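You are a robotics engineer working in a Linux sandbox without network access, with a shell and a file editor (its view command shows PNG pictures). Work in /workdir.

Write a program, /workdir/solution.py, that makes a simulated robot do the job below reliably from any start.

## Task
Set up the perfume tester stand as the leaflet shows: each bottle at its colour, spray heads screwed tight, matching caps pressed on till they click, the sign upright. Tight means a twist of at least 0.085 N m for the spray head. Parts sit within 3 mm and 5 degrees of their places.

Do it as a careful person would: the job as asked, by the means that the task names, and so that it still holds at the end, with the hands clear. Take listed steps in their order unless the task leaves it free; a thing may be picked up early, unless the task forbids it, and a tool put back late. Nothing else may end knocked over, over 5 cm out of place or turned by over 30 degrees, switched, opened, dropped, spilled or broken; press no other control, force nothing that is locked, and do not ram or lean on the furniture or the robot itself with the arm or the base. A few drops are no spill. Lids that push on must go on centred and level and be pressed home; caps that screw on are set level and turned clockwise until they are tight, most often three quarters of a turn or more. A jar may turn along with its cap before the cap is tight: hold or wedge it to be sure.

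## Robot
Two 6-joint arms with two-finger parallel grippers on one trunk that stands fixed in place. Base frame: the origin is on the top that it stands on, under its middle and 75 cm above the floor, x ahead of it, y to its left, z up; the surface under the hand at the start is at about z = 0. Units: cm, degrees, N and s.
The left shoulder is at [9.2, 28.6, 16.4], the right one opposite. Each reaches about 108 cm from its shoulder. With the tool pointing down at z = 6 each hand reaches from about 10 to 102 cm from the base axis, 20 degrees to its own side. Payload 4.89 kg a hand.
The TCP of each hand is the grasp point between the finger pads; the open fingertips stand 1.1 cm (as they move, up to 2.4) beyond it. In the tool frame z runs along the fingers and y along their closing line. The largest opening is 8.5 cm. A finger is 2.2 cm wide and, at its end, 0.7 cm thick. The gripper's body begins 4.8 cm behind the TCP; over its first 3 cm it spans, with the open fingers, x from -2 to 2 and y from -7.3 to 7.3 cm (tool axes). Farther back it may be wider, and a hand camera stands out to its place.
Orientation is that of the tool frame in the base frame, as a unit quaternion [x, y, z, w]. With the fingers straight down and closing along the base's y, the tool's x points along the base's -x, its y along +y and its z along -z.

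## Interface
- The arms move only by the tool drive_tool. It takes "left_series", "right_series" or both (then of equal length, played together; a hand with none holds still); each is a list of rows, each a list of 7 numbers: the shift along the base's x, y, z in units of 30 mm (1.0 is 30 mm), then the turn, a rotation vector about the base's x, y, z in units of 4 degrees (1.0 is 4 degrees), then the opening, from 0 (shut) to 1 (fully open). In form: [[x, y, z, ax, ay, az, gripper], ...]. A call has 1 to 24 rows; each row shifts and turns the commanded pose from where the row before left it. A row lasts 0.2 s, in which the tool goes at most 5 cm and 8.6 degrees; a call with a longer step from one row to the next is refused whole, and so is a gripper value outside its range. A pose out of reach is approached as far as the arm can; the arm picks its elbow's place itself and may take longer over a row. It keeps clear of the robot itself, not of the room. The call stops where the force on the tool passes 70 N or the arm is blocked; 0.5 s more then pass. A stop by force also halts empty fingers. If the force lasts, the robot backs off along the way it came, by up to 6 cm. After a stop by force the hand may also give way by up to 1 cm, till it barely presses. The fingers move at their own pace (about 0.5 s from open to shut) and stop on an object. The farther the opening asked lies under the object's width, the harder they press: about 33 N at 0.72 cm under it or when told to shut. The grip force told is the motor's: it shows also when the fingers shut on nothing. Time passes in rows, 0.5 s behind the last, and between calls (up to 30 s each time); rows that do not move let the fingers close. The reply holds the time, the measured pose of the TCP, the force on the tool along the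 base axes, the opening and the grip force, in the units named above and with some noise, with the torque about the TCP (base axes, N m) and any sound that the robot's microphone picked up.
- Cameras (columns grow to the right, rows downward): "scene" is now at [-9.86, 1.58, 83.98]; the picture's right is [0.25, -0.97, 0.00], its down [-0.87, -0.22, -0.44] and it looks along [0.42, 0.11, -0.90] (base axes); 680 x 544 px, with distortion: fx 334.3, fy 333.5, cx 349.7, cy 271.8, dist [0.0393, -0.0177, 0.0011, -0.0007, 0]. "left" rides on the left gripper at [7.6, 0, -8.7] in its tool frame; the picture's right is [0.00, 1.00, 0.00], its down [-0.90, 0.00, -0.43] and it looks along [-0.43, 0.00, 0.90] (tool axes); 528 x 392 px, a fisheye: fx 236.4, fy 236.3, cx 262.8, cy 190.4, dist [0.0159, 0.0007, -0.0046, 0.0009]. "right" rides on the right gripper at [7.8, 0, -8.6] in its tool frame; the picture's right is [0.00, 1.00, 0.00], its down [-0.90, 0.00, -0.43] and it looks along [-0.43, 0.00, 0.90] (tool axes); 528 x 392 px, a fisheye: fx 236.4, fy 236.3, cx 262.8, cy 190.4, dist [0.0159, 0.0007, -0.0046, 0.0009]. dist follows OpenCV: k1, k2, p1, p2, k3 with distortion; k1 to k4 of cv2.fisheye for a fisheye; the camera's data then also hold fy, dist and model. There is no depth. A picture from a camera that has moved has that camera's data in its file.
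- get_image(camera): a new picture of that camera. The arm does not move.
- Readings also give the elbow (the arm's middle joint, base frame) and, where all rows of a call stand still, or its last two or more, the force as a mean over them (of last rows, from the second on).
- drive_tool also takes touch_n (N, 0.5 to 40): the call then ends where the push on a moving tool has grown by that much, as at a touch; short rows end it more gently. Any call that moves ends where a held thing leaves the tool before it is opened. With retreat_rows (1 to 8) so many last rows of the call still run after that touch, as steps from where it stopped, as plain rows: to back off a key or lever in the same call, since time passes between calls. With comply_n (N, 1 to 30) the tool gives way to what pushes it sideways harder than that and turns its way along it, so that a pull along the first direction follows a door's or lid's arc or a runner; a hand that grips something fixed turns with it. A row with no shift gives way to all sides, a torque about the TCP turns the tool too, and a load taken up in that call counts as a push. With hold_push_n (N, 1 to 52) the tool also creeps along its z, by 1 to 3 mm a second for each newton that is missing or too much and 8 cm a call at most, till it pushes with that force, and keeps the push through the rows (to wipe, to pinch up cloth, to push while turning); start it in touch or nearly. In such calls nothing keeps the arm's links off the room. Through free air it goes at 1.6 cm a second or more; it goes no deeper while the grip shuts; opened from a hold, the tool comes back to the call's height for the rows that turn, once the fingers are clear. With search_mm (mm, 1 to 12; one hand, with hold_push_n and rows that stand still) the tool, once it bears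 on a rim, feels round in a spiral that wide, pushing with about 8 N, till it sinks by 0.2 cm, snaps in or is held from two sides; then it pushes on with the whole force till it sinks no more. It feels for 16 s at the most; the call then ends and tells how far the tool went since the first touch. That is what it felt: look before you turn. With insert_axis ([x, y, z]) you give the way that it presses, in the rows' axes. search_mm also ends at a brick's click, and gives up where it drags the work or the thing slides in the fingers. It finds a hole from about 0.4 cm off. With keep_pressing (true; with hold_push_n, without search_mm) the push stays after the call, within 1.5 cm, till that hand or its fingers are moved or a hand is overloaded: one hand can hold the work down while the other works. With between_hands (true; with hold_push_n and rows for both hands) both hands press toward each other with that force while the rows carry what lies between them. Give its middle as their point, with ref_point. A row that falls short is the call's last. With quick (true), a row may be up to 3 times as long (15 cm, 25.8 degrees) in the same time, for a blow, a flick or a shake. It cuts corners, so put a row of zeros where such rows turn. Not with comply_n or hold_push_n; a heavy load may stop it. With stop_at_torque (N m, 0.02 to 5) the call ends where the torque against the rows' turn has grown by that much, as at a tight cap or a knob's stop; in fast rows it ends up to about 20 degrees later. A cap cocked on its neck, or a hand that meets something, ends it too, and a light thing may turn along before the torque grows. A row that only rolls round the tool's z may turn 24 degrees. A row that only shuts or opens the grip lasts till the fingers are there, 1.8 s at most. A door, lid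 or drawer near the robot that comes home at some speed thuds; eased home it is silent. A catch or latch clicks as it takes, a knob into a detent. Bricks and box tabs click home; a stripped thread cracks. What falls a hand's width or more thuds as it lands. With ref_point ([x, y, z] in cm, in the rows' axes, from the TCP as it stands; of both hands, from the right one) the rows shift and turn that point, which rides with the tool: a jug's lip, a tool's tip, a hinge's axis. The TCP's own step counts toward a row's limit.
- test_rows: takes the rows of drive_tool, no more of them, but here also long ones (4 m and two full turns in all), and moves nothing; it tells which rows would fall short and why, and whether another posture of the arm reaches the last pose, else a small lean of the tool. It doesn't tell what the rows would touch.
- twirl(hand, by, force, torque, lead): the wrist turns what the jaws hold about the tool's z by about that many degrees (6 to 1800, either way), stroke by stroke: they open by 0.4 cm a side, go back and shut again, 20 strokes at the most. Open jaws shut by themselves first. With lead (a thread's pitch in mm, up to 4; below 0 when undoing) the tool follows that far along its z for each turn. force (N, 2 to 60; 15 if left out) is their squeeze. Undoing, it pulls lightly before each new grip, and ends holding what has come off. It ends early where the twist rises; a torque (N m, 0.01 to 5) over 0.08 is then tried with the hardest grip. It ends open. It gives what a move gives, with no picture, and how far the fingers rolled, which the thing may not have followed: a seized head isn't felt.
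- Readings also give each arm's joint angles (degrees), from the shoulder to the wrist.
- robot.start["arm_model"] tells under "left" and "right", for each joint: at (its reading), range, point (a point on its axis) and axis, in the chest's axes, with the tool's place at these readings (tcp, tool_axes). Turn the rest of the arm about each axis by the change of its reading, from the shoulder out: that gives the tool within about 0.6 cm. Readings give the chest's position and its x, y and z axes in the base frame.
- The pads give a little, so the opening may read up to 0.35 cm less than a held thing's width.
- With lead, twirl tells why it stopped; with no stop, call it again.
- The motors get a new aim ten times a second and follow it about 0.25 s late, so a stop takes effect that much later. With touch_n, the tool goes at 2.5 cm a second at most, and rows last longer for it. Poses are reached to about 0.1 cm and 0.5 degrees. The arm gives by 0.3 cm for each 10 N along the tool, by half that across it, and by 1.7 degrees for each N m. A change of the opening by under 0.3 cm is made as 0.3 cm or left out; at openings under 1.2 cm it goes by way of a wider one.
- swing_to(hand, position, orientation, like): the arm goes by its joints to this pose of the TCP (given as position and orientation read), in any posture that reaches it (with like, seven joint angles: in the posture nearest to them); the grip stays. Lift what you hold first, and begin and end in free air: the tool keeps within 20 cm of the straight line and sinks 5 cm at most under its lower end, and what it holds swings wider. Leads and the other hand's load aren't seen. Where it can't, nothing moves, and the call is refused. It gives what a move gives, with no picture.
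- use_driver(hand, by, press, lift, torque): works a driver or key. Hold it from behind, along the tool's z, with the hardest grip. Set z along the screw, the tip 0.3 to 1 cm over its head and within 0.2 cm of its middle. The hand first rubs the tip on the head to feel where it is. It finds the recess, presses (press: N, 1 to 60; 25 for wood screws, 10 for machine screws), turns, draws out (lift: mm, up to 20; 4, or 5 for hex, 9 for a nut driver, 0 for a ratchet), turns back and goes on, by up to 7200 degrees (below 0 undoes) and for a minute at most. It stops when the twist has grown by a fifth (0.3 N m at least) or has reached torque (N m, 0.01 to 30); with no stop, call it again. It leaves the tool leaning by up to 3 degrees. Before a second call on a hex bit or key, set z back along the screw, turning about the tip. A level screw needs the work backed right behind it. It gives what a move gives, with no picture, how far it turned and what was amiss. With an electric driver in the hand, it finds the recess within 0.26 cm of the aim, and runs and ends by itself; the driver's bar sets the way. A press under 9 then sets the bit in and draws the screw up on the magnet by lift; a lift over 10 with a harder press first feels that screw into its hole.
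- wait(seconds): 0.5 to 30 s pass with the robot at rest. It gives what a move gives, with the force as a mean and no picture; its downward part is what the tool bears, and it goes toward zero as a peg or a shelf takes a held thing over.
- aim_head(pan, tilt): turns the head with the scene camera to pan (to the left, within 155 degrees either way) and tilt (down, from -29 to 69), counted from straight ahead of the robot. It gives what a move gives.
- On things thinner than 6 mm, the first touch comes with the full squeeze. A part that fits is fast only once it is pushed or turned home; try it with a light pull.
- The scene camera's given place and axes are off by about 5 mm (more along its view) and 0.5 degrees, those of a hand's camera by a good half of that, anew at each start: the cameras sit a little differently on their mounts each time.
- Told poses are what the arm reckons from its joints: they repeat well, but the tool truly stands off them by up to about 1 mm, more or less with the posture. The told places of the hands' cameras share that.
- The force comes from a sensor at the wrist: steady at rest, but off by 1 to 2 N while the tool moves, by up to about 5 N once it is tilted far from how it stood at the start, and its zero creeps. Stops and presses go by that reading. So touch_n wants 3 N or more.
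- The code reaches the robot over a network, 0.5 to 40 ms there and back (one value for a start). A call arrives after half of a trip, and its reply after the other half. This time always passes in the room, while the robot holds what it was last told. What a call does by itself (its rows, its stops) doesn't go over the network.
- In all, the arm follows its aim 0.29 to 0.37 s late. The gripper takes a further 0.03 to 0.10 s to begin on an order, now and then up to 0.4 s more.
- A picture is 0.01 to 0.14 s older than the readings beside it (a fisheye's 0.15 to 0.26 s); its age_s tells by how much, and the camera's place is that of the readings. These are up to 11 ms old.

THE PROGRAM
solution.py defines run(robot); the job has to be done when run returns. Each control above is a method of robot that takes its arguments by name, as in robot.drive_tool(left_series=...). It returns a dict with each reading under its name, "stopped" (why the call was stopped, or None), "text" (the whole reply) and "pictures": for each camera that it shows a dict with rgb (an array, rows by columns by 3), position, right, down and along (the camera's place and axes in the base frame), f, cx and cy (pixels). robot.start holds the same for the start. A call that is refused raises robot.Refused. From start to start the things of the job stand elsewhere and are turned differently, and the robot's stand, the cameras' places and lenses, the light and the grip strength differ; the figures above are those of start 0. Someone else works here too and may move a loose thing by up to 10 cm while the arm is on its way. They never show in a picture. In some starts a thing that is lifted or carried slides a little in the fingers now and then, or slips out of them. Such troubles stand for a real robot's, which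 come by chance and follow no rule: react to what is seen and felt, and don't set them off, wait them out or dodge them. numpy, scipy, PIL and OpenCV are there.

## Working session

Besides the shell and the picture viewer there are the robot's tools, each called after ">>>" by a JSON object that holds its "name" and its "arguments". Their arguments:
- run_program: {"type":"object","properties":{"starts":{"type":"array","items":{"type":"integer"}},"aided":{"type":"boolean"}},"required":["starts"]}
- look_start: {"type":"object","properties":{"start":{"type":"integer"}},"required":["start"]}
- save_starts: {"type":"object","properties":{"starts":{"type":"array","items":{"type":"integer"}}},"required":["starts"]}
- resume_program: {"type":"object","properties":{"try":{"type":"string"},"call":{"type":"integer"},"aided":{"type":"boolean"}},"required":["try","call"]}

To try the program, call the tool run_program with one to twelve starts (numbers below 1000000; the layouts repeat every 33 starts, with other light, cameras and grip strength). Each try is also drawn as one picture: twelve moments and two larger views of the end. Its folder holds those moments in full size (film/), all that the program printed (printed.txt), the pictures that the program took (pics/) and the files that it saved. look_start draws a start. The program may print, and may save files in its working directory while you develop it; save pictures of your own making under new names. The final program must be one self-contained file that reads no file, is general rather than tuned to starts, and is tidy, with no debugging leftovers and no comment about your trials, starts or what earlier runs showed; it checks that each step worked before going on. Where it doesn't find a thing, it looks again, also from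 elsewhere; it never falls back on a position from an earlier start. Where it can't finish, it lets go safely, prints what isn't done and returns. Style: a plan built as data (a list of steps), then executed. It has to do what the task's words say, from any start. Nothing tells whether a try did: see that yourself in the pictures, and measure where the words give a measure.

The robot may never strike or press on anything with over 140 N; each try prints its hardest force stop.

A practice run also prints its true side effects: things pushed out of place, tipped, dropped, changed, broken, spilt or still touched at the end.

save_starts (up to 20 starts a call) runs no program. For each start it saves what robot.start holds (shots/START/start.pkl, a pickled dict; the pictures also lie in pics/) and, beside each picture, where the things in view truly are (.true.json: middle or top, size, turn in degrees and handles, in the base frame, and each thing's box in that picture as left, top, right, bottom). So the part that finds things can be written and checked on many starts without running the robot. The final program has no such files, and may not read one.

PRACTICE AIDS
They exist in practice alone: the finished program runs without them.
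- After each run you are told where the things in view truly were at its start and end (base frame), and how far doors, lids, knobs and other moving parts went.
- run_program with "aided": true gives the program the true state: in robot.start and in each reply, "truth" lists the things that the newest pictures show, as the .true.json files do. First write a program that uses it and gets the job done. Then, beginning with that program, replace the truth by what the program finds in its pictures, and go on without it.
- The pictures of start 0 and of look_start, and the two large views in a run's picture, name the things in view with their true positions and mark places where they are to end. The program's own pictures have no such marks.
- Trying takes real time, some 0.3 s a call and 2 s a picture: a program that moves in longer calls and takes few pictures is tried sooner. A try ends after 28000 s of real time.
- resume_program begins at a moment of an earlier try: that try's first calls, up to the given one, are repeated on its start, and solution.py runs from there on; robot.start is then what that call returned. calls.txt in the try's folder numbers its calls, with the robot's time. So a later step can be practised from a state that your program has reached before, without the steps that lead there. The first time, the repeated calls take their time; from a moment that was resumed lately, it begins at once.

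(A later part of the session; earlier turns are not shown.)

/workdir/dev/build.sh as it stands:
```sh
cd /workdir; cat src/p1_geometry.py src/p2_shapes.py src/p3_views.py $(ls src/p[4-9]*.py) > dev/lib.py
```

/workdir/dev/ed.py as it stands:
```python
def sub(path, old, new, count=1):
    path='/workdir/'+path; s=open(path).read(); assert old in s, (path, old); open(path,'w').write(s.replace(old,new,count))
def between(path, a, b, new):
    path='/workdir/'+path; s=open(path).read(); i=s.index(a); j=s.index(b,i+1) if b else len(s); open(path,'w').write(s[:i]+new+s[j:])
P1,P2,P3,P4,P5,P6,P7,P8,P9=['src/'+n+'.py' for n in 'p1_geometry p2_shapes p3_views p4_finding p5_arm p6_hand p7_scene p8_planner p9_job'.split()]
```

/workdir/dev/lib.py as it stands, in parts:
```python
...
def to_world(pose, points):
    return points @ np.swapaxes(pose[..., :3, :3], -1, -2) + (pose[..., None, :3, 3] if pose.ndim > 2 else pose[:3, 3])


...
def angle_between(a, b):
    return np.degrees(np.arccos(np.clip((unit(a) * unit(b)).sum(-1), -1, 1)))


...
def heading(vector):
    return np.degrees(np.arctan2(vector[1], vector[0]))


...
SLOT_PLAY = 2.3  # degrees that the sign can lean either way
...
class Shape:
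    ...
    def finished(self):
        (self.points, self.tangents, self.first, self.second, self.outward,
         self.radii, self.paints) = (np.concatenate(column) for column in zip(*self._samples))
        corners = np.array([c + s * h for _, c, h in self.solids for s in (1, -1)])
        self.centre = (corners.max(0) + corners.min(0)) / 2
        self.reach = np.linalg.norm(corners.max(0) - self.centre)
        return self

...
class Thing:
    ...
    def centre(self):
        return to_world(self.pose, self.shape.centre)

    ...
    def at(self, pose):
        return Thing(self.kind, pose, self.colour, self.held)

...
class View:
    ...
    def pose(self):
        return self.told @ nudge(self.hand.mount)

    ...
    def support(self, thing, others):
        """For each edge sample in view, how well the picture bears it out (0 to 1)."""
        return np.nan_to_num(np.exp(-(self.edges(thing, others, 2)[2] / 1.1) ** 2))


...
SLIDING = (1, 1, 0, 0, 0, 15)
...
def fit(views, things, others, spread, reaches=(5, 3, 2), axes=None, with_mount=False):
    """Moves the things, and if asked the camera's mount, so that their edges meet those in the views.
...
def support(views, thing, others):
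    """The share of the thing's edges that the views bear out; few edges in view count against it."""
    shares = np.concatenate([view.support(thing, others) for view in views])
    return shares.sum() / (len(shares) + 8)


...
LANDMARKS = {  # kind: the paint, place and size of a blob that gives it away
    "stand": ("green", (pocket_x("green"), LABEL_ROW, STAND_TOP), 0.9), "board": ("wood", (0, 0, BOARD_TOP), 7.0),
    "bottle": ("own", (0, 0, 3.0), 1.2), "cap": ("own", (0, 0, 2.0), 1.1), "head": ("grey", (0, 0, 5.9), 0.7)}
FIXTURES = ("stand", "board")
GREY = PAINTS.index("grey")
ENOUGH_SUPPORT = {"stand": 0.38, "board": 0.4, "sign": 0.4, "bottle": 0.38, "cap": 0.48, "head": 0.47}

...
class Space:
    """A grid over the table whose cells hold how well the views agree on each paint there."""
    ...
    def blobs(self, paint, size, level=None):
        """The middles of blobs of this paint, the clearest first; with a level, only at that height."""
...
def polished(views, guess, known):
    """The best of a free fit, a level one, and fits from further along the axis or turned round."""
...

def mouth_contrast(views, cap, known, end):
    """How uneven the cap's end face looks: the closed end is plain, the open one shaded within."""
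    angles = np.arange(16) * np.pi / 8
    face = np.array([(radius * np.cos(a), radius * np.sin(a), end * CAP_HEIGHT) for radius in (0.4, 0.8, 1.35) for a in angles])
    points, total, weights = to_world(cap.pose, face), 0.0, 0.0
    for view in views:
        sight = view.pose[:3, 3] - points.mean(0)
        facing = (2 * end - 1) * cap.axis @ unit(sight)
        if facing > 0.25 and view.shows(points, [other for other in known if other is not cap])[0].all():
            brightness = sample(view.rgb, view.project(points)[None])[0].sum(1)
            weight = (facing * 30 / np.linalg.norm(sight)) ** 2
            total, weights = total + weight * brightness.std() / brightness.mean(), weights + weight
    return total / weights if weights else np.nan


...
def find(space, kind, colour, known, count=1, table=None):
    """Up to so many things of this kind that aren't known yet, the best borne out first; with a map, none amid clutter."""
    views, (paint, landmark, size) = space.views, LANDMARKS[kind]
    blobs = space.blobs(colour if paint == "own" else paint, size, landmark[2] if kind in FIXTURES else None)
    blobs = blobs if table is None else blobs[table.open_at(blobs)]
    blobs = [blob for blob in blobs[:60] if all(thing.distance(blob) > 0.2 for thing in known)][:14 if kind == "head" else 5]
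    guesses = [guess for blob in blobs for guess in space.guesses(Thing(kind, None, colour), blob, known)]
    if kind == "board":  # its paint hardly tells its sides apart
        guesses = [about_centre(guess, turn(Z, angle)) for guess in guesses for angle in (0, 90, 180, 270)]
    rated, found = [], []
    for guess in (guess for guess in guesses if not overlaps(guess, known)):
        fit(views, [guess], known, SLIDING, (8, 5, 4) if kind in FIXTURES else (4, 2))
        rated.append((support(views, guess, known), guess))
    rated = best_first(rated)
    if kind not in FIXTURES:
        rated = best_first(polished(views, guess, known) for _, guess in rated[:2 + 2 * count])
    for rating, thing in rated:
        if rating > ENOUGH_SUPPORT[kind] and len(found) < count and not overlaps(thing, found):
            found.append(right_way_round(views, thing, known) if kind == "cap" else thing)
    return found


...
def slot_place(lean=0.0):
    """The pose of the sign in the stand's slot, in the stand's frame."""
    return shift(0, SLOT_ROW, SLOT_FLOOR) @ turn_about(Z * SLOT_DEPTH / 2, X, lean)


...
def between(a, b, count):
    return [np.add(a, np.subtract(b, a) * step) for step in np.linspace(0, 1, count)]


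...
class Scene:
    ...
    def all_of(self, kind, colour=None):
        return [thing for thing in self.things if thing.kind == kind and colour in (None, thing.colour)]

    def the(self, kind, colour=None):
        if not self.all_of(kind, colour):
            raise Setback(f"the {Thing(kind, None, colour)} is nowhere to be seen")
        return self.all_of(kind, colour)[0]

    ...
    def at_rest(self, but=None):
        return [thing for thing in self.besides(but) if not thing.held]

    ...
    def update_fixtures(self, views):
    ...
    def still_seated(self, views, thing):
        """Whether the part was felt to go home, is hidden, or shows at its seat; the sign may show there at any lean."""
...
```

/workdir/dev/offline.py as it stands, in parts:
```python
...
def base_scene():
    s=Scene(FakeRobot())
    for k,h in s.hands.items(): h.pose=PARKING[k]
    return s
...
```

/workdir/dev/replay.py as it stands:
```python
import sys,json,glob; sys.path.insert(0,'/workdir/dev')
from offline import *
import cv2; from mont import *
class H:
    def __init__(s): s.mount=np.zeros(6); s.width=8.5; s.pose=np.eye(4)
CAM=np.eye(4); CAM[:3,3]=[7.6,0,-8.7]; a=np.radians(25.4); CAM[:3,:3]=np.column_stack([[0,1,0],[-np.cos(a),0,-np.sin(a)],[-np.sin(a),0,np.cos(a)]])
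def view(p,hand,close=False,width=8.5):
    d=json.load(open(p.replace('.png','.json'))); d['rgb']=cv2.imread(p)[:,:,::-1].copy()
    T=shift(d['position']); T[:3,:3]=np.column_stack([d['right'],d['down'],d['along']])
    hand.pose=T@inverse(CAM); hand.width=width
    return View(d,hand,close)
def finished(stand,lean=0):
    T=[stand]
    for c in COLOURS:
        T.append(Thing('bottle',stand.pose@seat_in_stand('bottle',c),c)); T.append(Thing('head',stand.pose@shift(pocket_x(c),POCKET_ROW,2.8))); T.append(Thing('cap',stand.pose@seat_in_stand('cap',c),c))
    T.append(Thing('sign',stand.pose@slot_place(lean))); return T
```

View /workdir/view/a.png

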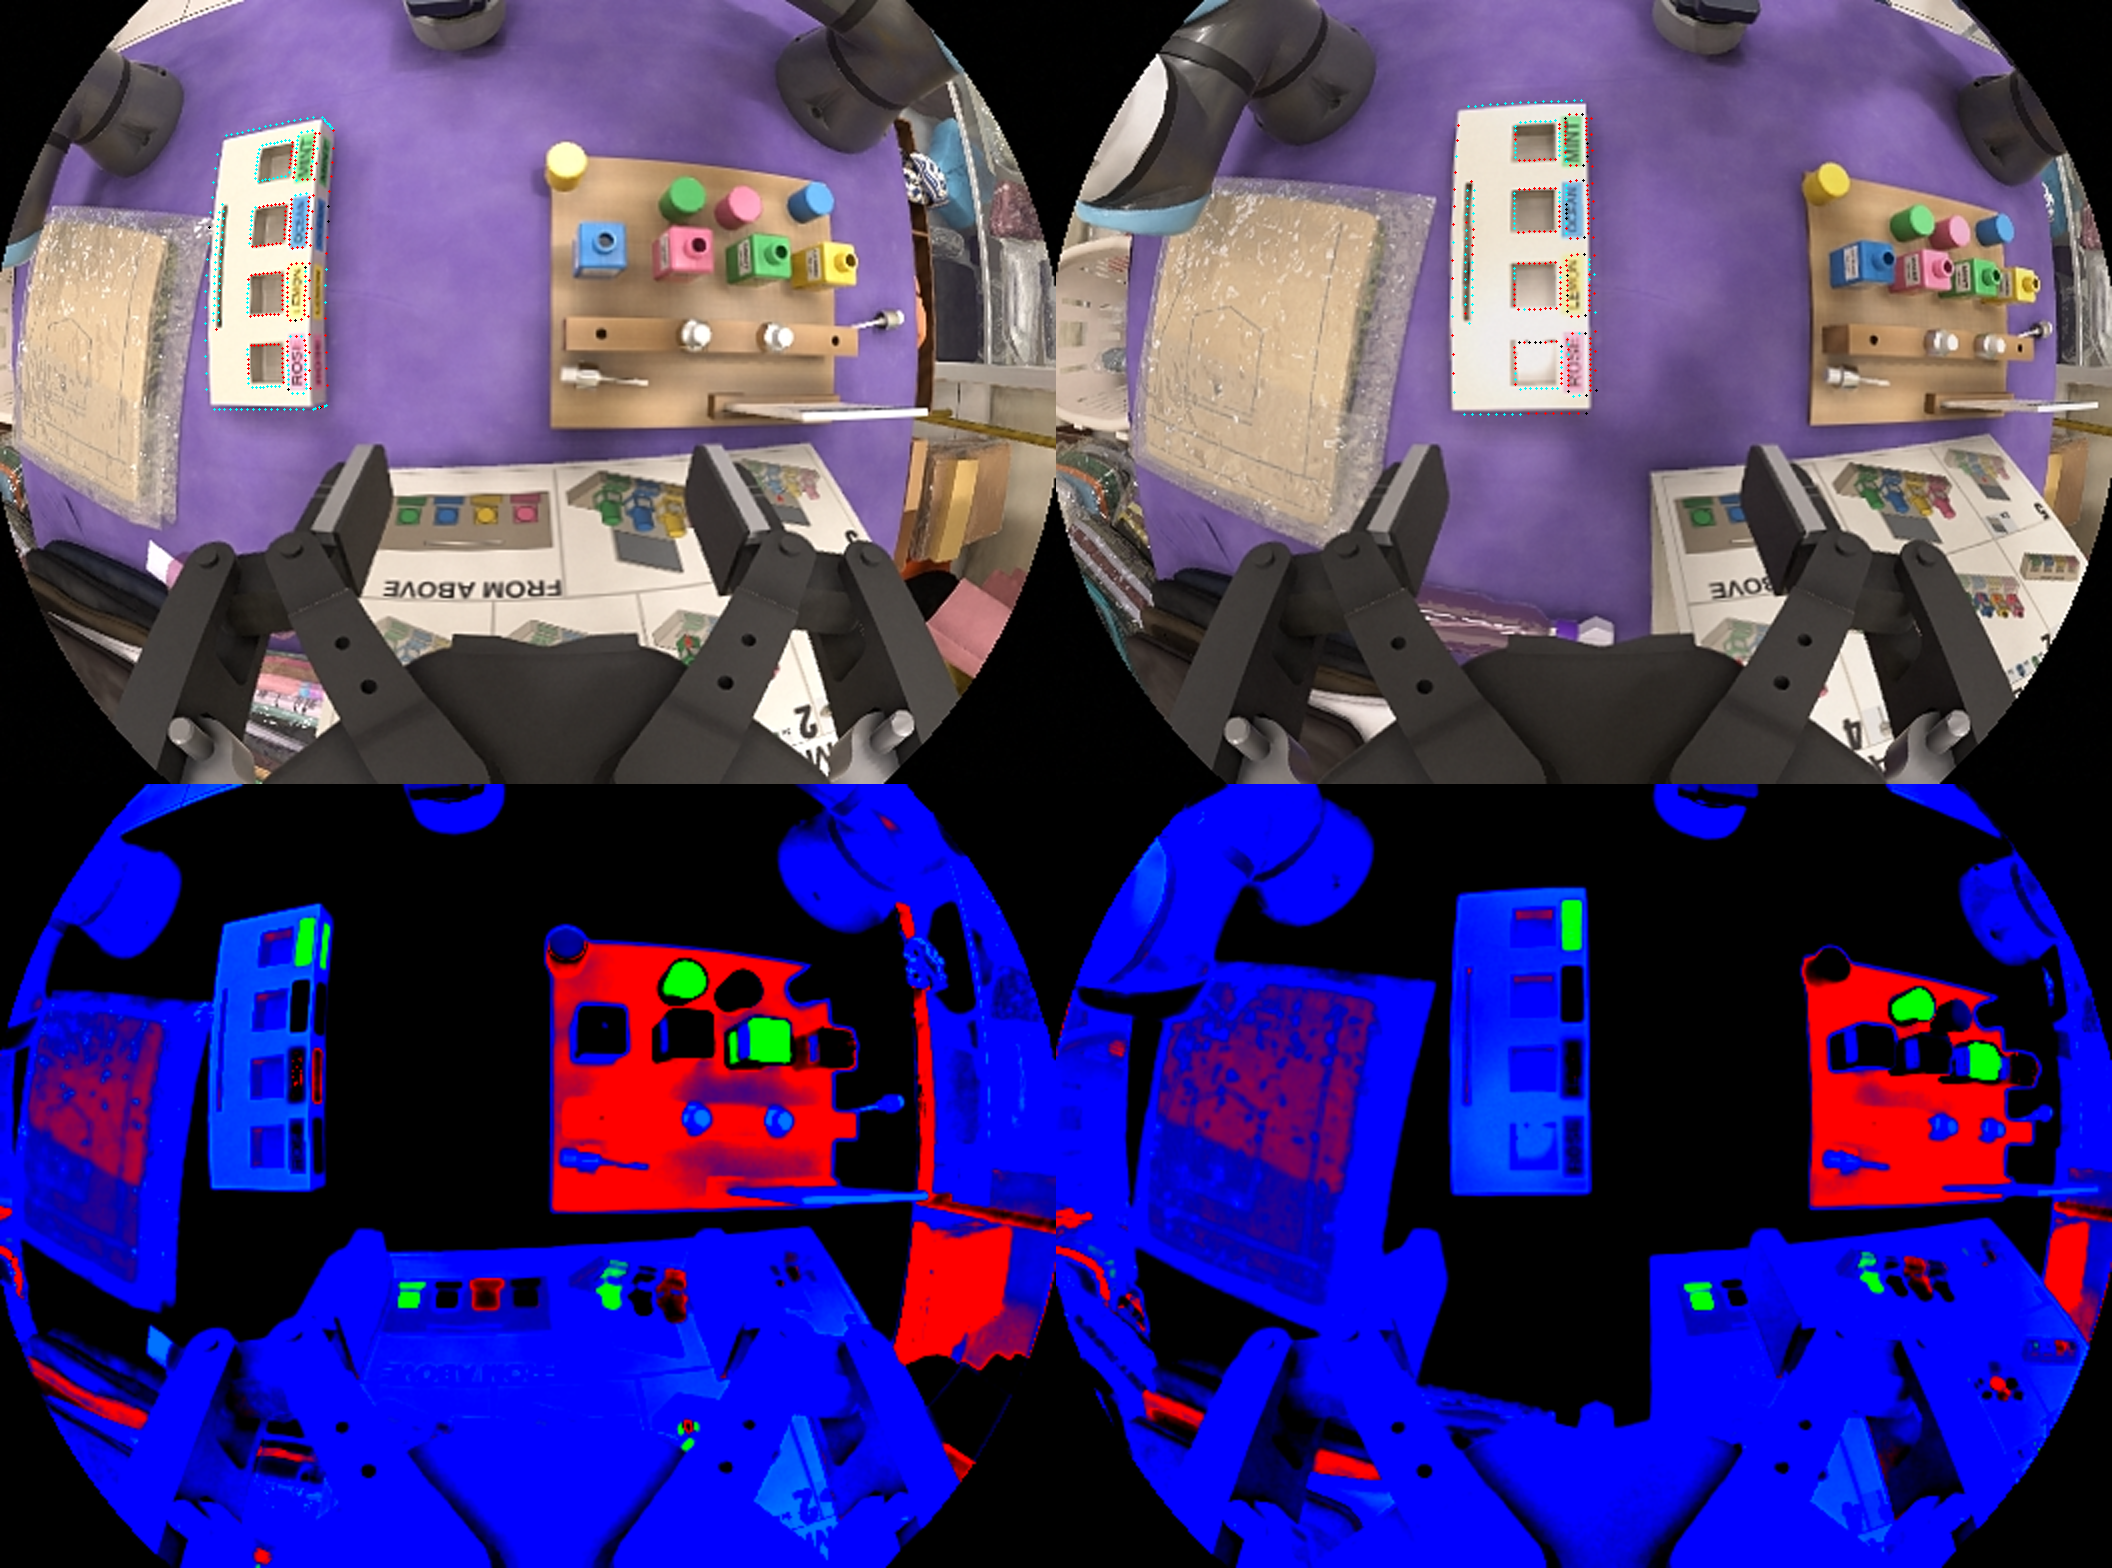

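```bash
cd /workdir/dev; python - <<'EOF'
from ed import *
sub(P4,'''def mouth_contrast(''','''def with_any_mount(views, guess, known):
    """The guess with its rating if a camera that isn't calibrated yet may sit on its mount as suits the guess."""
    hand, mount, trial = views[0].hand, views[0].hand.mount, guess.at(guess.pose)
    fit(views, [trial], known, SLIDING, (4, 3, 2), with_mount=not hand.calibrated)
    rating, hand.mount = support(views, trial, known), mount
    return rating, guess


def mouth_contrast(''')
sub(P4,'''[:14 if kind == "head" else 5]''','''[:BLOBS_TRIED.get(kind, 5)]''')
sub(P4,'''    rated = best_first(rated)
    if kind not in FIXTURES:
        rated = best_first(polished(views, guess, known) for _, guess in rated[:2 + 2 * count])
    for rating, thing in rated:
''','''    second_look = with_any_mount if kind in FIXTURES else polished
    for rating, thing in best_first(second_look(views, guess, known) for _, guess in best_first(rated)[:2 + 2 * count]):
''')
sub(P4,'''FIXTURES = ("stand", "board")
''','''FIXTURES = ("stand", "board")
BLOBS_TRIED = {"head": 14, "stand": 12}
''')
sub('dev/replay.py','s.width=8.5;','s.width=8.5; s.calibrated=False;')
EOF
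sh build.sh; awk 'length>128' lib.py
cat > t_fix.py <<'EOF'
from replay import *
from multiprocessing import Pool
def one(r):
    P=sorted(glob.glob(r+'/pics/*_left.png'))
    h=H(); V=[view(p,h) for p in P[1:8]]; log=[]; f=lib.with_any_mount
    def g(views,guess,known):
        old=support(views,guess,known); x=f(views,guess,known); log.append((guess.kind,old,x[0],guess)); return x
    lib.with_any_mount=g; t0=time.process_time()
    s=base_scene(); ok=s.update_fixtures(V); lib.with_any_mount=f; out=r[14:]+' %s %.0fs'%(ok,time.process_time()-t0)
    for k in FIXTURES:
        L=sorted([l for l in log if l[0]==k],key=lambda l:-l[2])
        if not L: continue
        b=L[0][3]; W=[l[2] for l in L if np.linalg.norm(l[3].centre-b.centre)>1 or angle_between(l[3].pose[:3,0],b.pose[:3,0])>10]
        out+=' | %s %.2f>%.2f wrong %.2f'%(k,L[0][1],L[0][2],max(W,default=0))
        if k=='stand':
            B=Space(V,[],0.8,4).blobs('green',0.9,3.6); d=np.linalg.norm(B-to_world(b.pose,np.array(LANDMARKS[k][1])),axis=1); out+=' rank %s'%(np.flatnonzero(d<3)[:1])
        else: out+=' at %.0f %.0f %.0f'%(*b.centre[:2],heading(b.pose[:3,0]))
    return out
R={}
for r in sorted(glob.glob('/workdir/runs/0[23]*')):
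    if len(glob.glob(r+'/pics/*_left.png'))>12 and r[14:17]>='022': R[r.split('start')[1]]=r
with Pool(2) as p:
    for x in p.imap(one,sorted(R.values())[::-1]): print(x,flush=True)
EOF
OMP_NUM_THREADS=1 timeout 570 python t_fix.py > /tmp/fix.txt 2>&1; wc -l /tmp/fix.txt; cat /tmp/fix.txt | cut -c1-130
```

```text
71 /tmp/fix.txt
038_start2031 True 8s | stand 0.73>0.80 wrong 0.29 rank [1] | board 0.63>0.68 wrong 0.32 at 30 24 -0
038_start2029 True 7s | stand 0.88>0.90 wrong 0.29 rank [1] | board 0.71>0.74 wrong 0.40 at 30 24 -0
038_start2028 True 7s | stand 0.56>0.85 wrong 0.28 rank [1] | board 0.48>0.75 wrong 0.41 at 30 24 0
038_start2026 True 7s | stand 0.75>0.87 wrong 0.27 rank [1] | board 0.60>0.72 wrong 0.39 at 31 24 -0
038_start2025 True 5s | stand 0.70>0.85 wrong 0.26 rank [1] | board 0.51>0.71 wrong 0.42 at 31 24 0
038_start2023 True 5s | stand 0.79>0.87 wrong 0.25 rank [1] | board 0.68>0.76 wrong 0.45 at 30 24 -0
038_start2020 True 8s | stand 0.87>0.90 wrong 0.32 rank [1] | board 0.68>0.75 wrong 0.48 at 30 24 0
038_start2019 True 6s | stand 0.70>0.74 wrong 0.19 rank [1] | board 0.62>0.63 wrong 0.35 at 31 24 -0
038_start2017 True 7s | stand 0.85>0.87 wrong 0.23 rank [1] | board 0.71>0.73 wrong 0.37 at 30 24 -0
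038_start2016 True 5s | stand 0.55>0.87 wrong 0.26 rank [1] | board 0.56>0.74 wrong 0.38 at 31 24 0
038_start2014 True 8s | stand 0.59>0.68 wrong 0.27 rank [1] | board 0.48>0.64 wrong 0.26 at 30 23 -0
038_start2013 True 7s | stand 0.37>0.86 wrong 0.31 rank [4] | board 0.53>0.75 wrong 0.40 at 31 24 -0
037_start215 True 6s | stand 0.78>0.80 wrong 0.20 rank [1] | board 0.70>0.71 wrong 0.34 at 30 24 -0
037_start201 True 7s | stand 0.83>0.87 wrong 0.27 rank [1] | board 0.70>0.74 wrong 0.36 at 31 24 -0
037_start194 True 6s | stand 0.48>0.90 wrong 0.32 rank [2] | board 0.52>0.71 wrong 0.30 at 30 24 -0
036_start249 True 7s | stand 0.69>0.87 wrong 0.31 rank [1] | board 0.58>0.74 wrong 0.40 at 30 24 0
035_start208 True 7s | stand 0.65>0.86 wrong 0.25 rank [1] | board 0.64>0.77 wrong 0.38 at 31 24 -0
032_start1032 True 6s | stand 0.50>0.86 wrong 0.33 rank [2] | board 0.42>0.74 wrong 0.38 at 30 24 -0
032_start1031 True 7s | stand 0.57>0.78 wrong 0.30 rank [1] | board 0.52>0.67 wrong 0.33 at 31 24 -0
032_start1028 True 6s | stand 0.81>0.89 wrong 0.24 rank [1] | board 0.60>0.74 wrong 0.34 at 31 24 -0
032_start1025 True 7s | stand 0.62>0.90 wrong 0.26 rank [1] | board 0.43>0.76 wrong 0.41 at 30 24 -0
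032_start1022 True 7s | stand 0.65>0.89 wrong 0.25 rank [1] | board 0.58>0.76 wrong 0.35 at 30 24 0
032_start1019 True 7s | stand 0.87>0.89 wrong 0.25 rank [1] | board 0.64>0.68 wrong 0.37 at 30 24 0
032_start1016 True 6s | stand 0.76>0.82 wrong 0.22 rank [1] | board 0.68>0.72 wrong 0.36 at 30 24 -0
032_start1013 True 7s | stand 0.72>0.82 wrong 0.22 rank [1] | board 0.62>0.71 wrong 0.33 at 30 24 -0
032_start1010 True 8s | stand 0.86>0.87 wrong 0.28 rank [1] | board 0.77>0.77 wrong 0.41 at 30 24 2
032_start1007 True 7s | stand 0.47>0.89 wrong 0.24 rank [1] | board 0.55>0.76 wrong 0.36 at 30 24 -0
032_start1004 True 6s | stand 0.54>0.86 wrong 0.21 rank [1] | board 0.48>0.74 wrong 0.28 at 30 24 -0
032_start1001 True 6s | stand 0.68>0.85 wrong 0.24 rank [1] | board 0.54>0.72 wrong 0.41 at 31 24 0
031_start241 True 7s | stand 0.80>0.88 wrong 0.26 rank [1] | board 0.67>0.76 wrong 0.42 at 30 24 -0
031_start234 True 5s | stand 0.74>0.86 wrong 0.29 rank [1] | board 0.63>0.74 wrong 0.43 at 31 24 -0
031_start229 True 5s | stand 0.49>0.78 wrong 0.19 rank [2] | board 0.52>0.71 wrong 0.30 at 31 24 -0
031_start224 True 5s | stand 0.84>0.88 wrong 0.29 rank [1] | board 0.70>0.75 wrong 0.45 at 30 24 0
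031_start220 True 5s | stand 0.80>0.86 wrong 0.25 rank [1] | board 0.67>0.70 wrong 0.35 at 30 24 -0
031_start191 True 5s | stand 0.82>0.86 wrong 0.22 rank [1] | board 0.65>0.73 wrong 0.35 at 31 24 -0
031_start187 True 5s | stand 0.62>0.86 wrong 0.23 rank [1] | board 0.57>0.72 wrong 0.35 at 31 24 -0
030_start212 True 6s | stand 0.70>0.79 wrong 0.20 rank [1] | board 0.65>0.71 wrong 0.32 at 30 24 0
030_start207 True 7s | stand 0.86>0.89 wrong 0.39 rank [1] | board 0.74>0.77 wrong 0.40 at 31 24 -0
030_start203 True 6s | stand 0.79>0.89 wrong 0.27 rank [1] | board 0.70>0.74 wrong 0.37 at 30 24 -0
030_start200 True 8s | stand 0.51>0.83 wrong 0.30 rank [1] | board 0.46>0.73 wrong 0.37 at 31 24 -0
030_start199 True 6s | stand 0.76>0.83 wrong 0.21 rank [1] | board 0.59>0.68 wrong 0.31 at 31 24 -0
030_start195 True 5s | stand 0.58>0.91 wrong 0.26 rank [1] | board 0.58>0.72 wrong 0.39 at 31 23 -0
030_start177 True 5s | stand 0.58>0.85 wrong 0.23 rank [1] | board 0.50>0.70 wrong 0.34 at 30 24 -0
029_start190 True 6s | stand 0.68>0.87 wrong 0.28 rank [1] | board 0.61>0.78 wrong 0.41 at 30 24 0
029_start189 True 5s | stand 0.73>0.83 wrong 0.30 rank [1] | board 0.63>0.70 wrong 0.32 at 30 24 0
029_start188 True 7s | stand 0.63>0.88 wrong 0.26 rank [1] | board 0.58>0.76 wrong 0.37 at 30 24 -0
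029_start184 True 6s | stand 0.73>0.89 wrong 0.26 rank [1] | board 0.52>0.75 wrong 0.34 at 30 23 -0
029_start180 True 6s | stand 0.64>0.91 wrong 0.26 rank [1] | board 0.54>0.75 wrong 0.40 at 30 24 -0
029_start173 True 7s | stand 0.88>0.90 wrong 0.27 rank [1] | board 0.73>0.74 wrong 0.37 at 31 24 -0
029_start172 True 8s | stand 0.88>0.90 wrong 0.27 rank [1] | board 0.72>0.74 wrong 0.41 at 30 24 -0
029_start171 True 6s | stand 0.72>0.84 wrong 0.23 rank [1] | board 0.64>0.74 wrong 0.36 at 30 24 0
029_start165 True 6s | stand 0.82>0.85 wrong 0.38 rank [1] | board 0.67>0.71 wrong 0.36 at 31 24 -0
029_start110 True 6s | stand 0.68>0.82 wrong 0.22 rank [1] | board 0.58>0.72 wrong 0.41 at 31 24 -0
028_start169 True 8s | stand 0.73>0.80 wrong 0.23 rank [1] | board 0.69>0.71 wrong 0.33 at 30 24 0
025_start170 True 7s | stand 0.73>0.80 wrong 0.20 rank [1] | board 0.56>0.66 wrong 0.30 at 30 24 0
025_start166 True 6s | stand 0.84>0.89 wrong 0.27 rank [1] | board 0.59>0.71 wrong 0.38 at 30 24 0
025_start163 True 6s | stand 0.76>0.86 wrong 0.27 rank [1] | board 0.63>0.77 wrong 0.37 at 30 24 0
025_start150 True 7s | stand 0.60>0.85 wrong 0.23 rank [1] | board 0.59>0.75 wrong 0.39 at 30 24 -0
025_start148 True 6s | stand 0.72>0.88 wrong 0.26 rank [1] | board 0.58>0.76 wrong 0.40 at 30 24 -0
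025_start145 True 6s | stand 0.74>0.87 wrong 0.22 rank [1] | board 0.64>0.70 wrong 0.33 at 30 24 -0
025_start119 True 7s | stand 0.68>0.83 wrong 0.23 rank [1] | board 0.65>0.75 wrong 0.33 at 30 24 2
025_start113 True 5s | stand 0.59>0.89 wrong 0.29 rank [1] | board 0.54>0.79 wrong 0.44 at 30 24 -0
025_start108 True 6s | stand 0.79>0.81 wrong 0.21 rank [1] | board 0.70>0.72 wrong 0.34 at 31 24 -0
024_start160 True 7s | stand 0.78>0.81 wrong 0.29 rank [1] | board 0.71>0.72 wrong 0.44 at 30 24 -0
024_start159 True 7s | stand 0.71>0.88 wrong 0.25 rank [1] | board 0.59>0.69 wrong 0.32 at 31 24 -0
024_start116 True 6s | stand 0.85>0.86 wrong 0.26 rank [1] | board 0.73>0.74 wrong 0.42 at 30 24 -0
024_start101 True 6s | stand 0.71>0.87 wrong 0.24 rank [1] | board 0.56>0.76 wrong 0.39 at 30 24 -0
022_start131 True 6s | stand 0.49>0.90 wrong 0.26 rank [1] | board 0.50>0.76 wrong 0.37 at 30 24 0
022_start120 True 6s | stand 0.65>0.88 wrong 0.29 rank [1] | board 0.51>0.79 wrong 0.41 at 31 24 -0
022_start109 True 5s | stand 0.65>0.89 wrong 0.26 rank [0] | board 0.60>0.77 wrong 0.40 at 30 24 -0
022_start102 True 6s | stand 0.67>0.80 wrong 0.22 rank [1] | board 0.63>0.68 wrong 0.34 at 30 24 0
```

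```bash
cd /workdir/dev; python - <<'EOF'
from ed import *
between(P7,'    def still_seated','    def update_parts','''    def still_seated(self, views, thing):
        """Whether the part was felt to go home, is hidden, or shows at its seat: the sign at any lean, a bottle by its cap."""
        if thing.kind == "head" or thing.clicked:
            return True
        if thing.kind == "sign":
            tokens = [thing.at(self.the("stand").pose @ slot_place(lean)) for lean in np.linspace(-SLOT_PLAY, SLOT_PLAY, 9)]
        else:
            tokens = [thing, *(cap for cap in self.all_of("cap", thing.colour) if cap.clicked)]
        ratings = (np.concatenate([view.support(token, self.at_rest(thing)) for view in views]) for token in tokens)
        return any(len(shares) <= 40 or shares.mean() >= 0.22 for shares in ratings)

''')
EOF
sh build.sh; awk 'length>128' lib.py
cat > t_last.py <<'EOF'
from replay import *
from multiprocessing import Pool
def one(r):
    P=sorted(glob.glob(r+'/pics/*_left.png'))
    h=H(); V=[view(p,h) for p in P[-7:]]; cal=[view(p,h) for p in P[1:11]]
    s=base_scene(); s.update_fixtures(cal[:7]); st=s.the('stand'); b=s.the('board')
    fit(cal,[st,b],[],SLIDING,(8,6,4,3,2,1.5),with_mount=True); h.calibrated=True
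    log=[]; f=lib.with_any_mount
    def g(views,guess,known):
        x=f(views,guess,known); log.append((guess.kind,round(float(x[0]),2))); return x
    lib.with_any_mount=g
    s2=base_scene(); ok=s2.update_fixtures(V); lib.with_any_mount=f
    if not ok: return r,log
    st=s2.the('stand'); b=s2.the('board')
    T=finished(st)+[b]; fit(V,[st],T,SLIDING,(6,4,3,2)); T=finished(st)+[b]; s2.things=T
    for t in T: t.clicked=t.kind=='cap'
    return r[14:],[[x for k,x in log if k==kk] for kk in FIXTURES],all(s2.still_seated(V,t) for t in T[1:-1])
with Pool(2) as p:
    for x in p.imap(one,sorted(glob.glob('/workdir/runs/03[28]_*'))): print(*x,flush=True)
EOF
OMP_NUM_THREADS=1 python t_last.py
```

```text
032_start1001 [[0.45, 0.45, 0.23, 0.22], [0.88, 0.88, 0.33, 0.33]] True
032_start1004 [[0.53, 0.3, 0.25, 0.24], [0.87, 0.87, 0.37, 0.37]] True
032_start1007 [[0.54, 0.54, 0.24, 0.24], [0.88, 0.88, 0.34, 0.34]] True
032_start1010 [[0.65, 0.41, 0.26, 0.26], [0.9, 0.9, 0.39, 0.39]] True
032_start1013 [[0.47, 0.47, 0.21, 0.2], [0.86, 0.86, 0.35, 0.35]] True
032_start1016 [[0.49, 0.49, 0.19, 0.19], [0.85, 0.85, 0.34, 0.34]] True
032_start1019 [[0.65, 0.65, 0.65, 0.24], [0.87, 0.87, 0.37, 0.37]] True
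032_start1022 [[0.67, 0.67, 0.27, 0.26], [0.9, 0.9, 0.37, 0.37]] True
032_start1025 [[0.59, 0.26, 0.25, 0.25], [0.9, 0.9, 0.39, 0.39]] True
032_start1028 [[0.51, 0.51, 0.23, 0.24], [0.89, 0.89, 0.36, 0.36]] True
032_start1031 [[0.57, 0.58, 0.23, 0.22], [0.85, 0.85, 0.33, 0.33]] True
032_start1032 [[0.65, 0.38, 0.26, 0.24], [0.87, 0.87, 0.43, 0.43]] True
038_start2013 [[0.68, 0.68, 0.43, 0.27], [0.89, 0.89, 0.36, 0.36]] True
038_start2014 [[0.52, 0.27, 0.22, 0.22], [0.78, 0.78, 0.41, 0.28]] True
038_start2016 [[0.52, 0.52, 0.22, 0.22], [0.87, 0.87, 0.34, 0.34]] True
038_start2017 [[0.5, 0.5, 0.5, 0.22], [0.89, 0.89, 0.34, 0.34]] True
038_start2019 [[0.44, 0.21, 0.18, 0.16], [0.8, 0.8, 0.33, 0.33]] True
038_start2020 [[0.68, 0.68, 0.42, 0.32], [0.89, 0.89, 0.47, 0.46]] True
038_start2023 [[0.55, 0.26, 0.26, 0.27], [0.86, 0.86, 0.46, 0.46]] True
038_start2025 [[0.53, 0.53, 0.25, 0.25], [0.89, 0.89, 0.43, 0.43]] True
038_start2026 [[0.53, 0.26, 0.25, 0.25], [0.89, 0.89, 0.38, 0.38]] True
038_start2028 [[0.54, 0.54, 0.26, 0.25], [0.87, 0.87, 0.43, 0.42]] True
038_start2029 [[0.54, 0.27, 0.26, 0.26], [0.9, 0.9, 0.37, 0.37]] True
038_start2031 [[0.47, 0.47, 0.29, 0.25], [0.79, 0.79, 0.31, 0.31]] True
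```

```bash
cd /workdir/dev; python - <<'EOF'
from ed import *
sub(P4,'"board": 0.4,','"board": 0.5,')
EOF
sh build.sh; cd ..; cp dev/lib.py solution.py; cp dev/lib.py dev/final_v3.py; awk 'length>128' solution.py; python -c "import solution"; python -m pyflakes solution.py 2>/dev/null; diff dev/final_v2.py solution.py; rm -rf __pycache__
```

```text
94a95
> SLOT_PLAY = 2.3  # degrees that the sign can lean either way
533a535
> BLOBS_TRIED = {"head": 14, "stand": 12}
535c537
< ENOUGH_SUPPORT = {"stand": 0.38, "board": 0.4, "sign": 0.4, "bottle": 0.38, "cap": 0.48, "head": 0.47}
---
> ENOUGH_SUPPORT = {"stand": 0.38, "board": 0.5, "sign": 0.4, "bottle": 0.38, "cap": 0.48, "head": 0.47}
672a675,682
> def with_any_mount(views, guess, known):
>     """The guess with its rating if a camera that isn't calibrated yet may sit on its mount as suits the guess."""
>     hand, mount, trial = views[0].hand, views[0].hand.mount, guess.at(guess.pose)
>     fit(views, [trial], known, SLIDING, (4, 3, 2), with_mount=not hand.calibrated)
>     rating, hand.mount = support(views, trial, known), mount
>     return rating, guess
> 
> 
699c709
<     blobs = [blob for blob in blobs[:60] if all(thing.distance(blob) > 0.2 for thing in known)][:14 if kind == "head" else 5]
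---
>     blobs = [blob for blob in blobs[:60] if all(thing.distance(blob) > 0.2 for thing in known)][:BLOBS_TRIED.get(kind, 5)]
707,710c717,718
<     rated = best_first(rated)
<     if kind not in FIXTURES:
<         rated = best_first(polished(views, guess, known) for _, guess in rated[:2 + 2 * count])
<     for rating, thing in rated:
---
>     second_look = with_any_mount if kind in FIXTURES else polished
>     for rating, thing in best_first(second_look(views, guess, known) for _, guess in best_first(rated)[:2 + 2 * count]):
1300,1301c1308,1312
<         """Brings the thing's pose up to date from a close picture that must bear it out."""
<         rating, pose = rated_fit([view], thing.at(thing.pose), self.besides(thing), spread, (8, 5, 3, 2))
---
>         """Brings the thing's pose up to date from a close picture that must bear it out; it may lie flatter than it seemed."""
>         others = self.besides(thing)
>         guesses = [(0, thing.at(thing.pose))] + ([(0.02, levelled(thing, others))] if spread is RESTING else [])
>         rating, pose = best_of((rated_fit([view], guess, others, spread, (8, 5, 3, 2))[0] - doubt, guess.pose)
>                                for doubt, guess in guesses)
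1368a1380,1390
>     def still_seated(self, views, thing):
>         """Whether the part was felt to go home, is hidden, or shows at its seat: the sign at any lean, a bottle by its cap."""
>         if thing.kind == "head" or thing.clicked:
>             return True
>         if thing.kind == "sign":
>             tokens = [thing.at(self.the("stand").pose @ slot_place(lean)) for lean in np.linspace(-SLOT_PLAY, SLOT_PLAY, 9)]
>         else:
>             tokens = [thing, *(cap for cap in self.all_of("cap", thing.colour) if cap.clicked)]
>         ratings = (np.concatenate([view.support(token, self.at_rest(thing)) for view in views]) for token in tokens)
>         return any(len(shares) <= 40 or shares.mean() >= 0.22 for shares in ratings)
> 
1370,1374c1392
<         for place, (thing, _) in list(self.seated.items()):
<             shares = np.concatenate([view.support(thing, self.at_rest()) for view in views])
<             felt = thing.kind == "head" or thing.clicked
<             if not felt and len(shares) > 40 and shares.mean() < 0.22:
<                 del self.seated[place]
---
>         self.seated = {place: seated for place, seated in self.seated.items() if self.still_seated(views, seated[0])}
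1542c1560
< SLOT_PLAY, TIPPED_LEAN = 2.3, 5.0
---
> TIPPED_LEAN = 5.0
```

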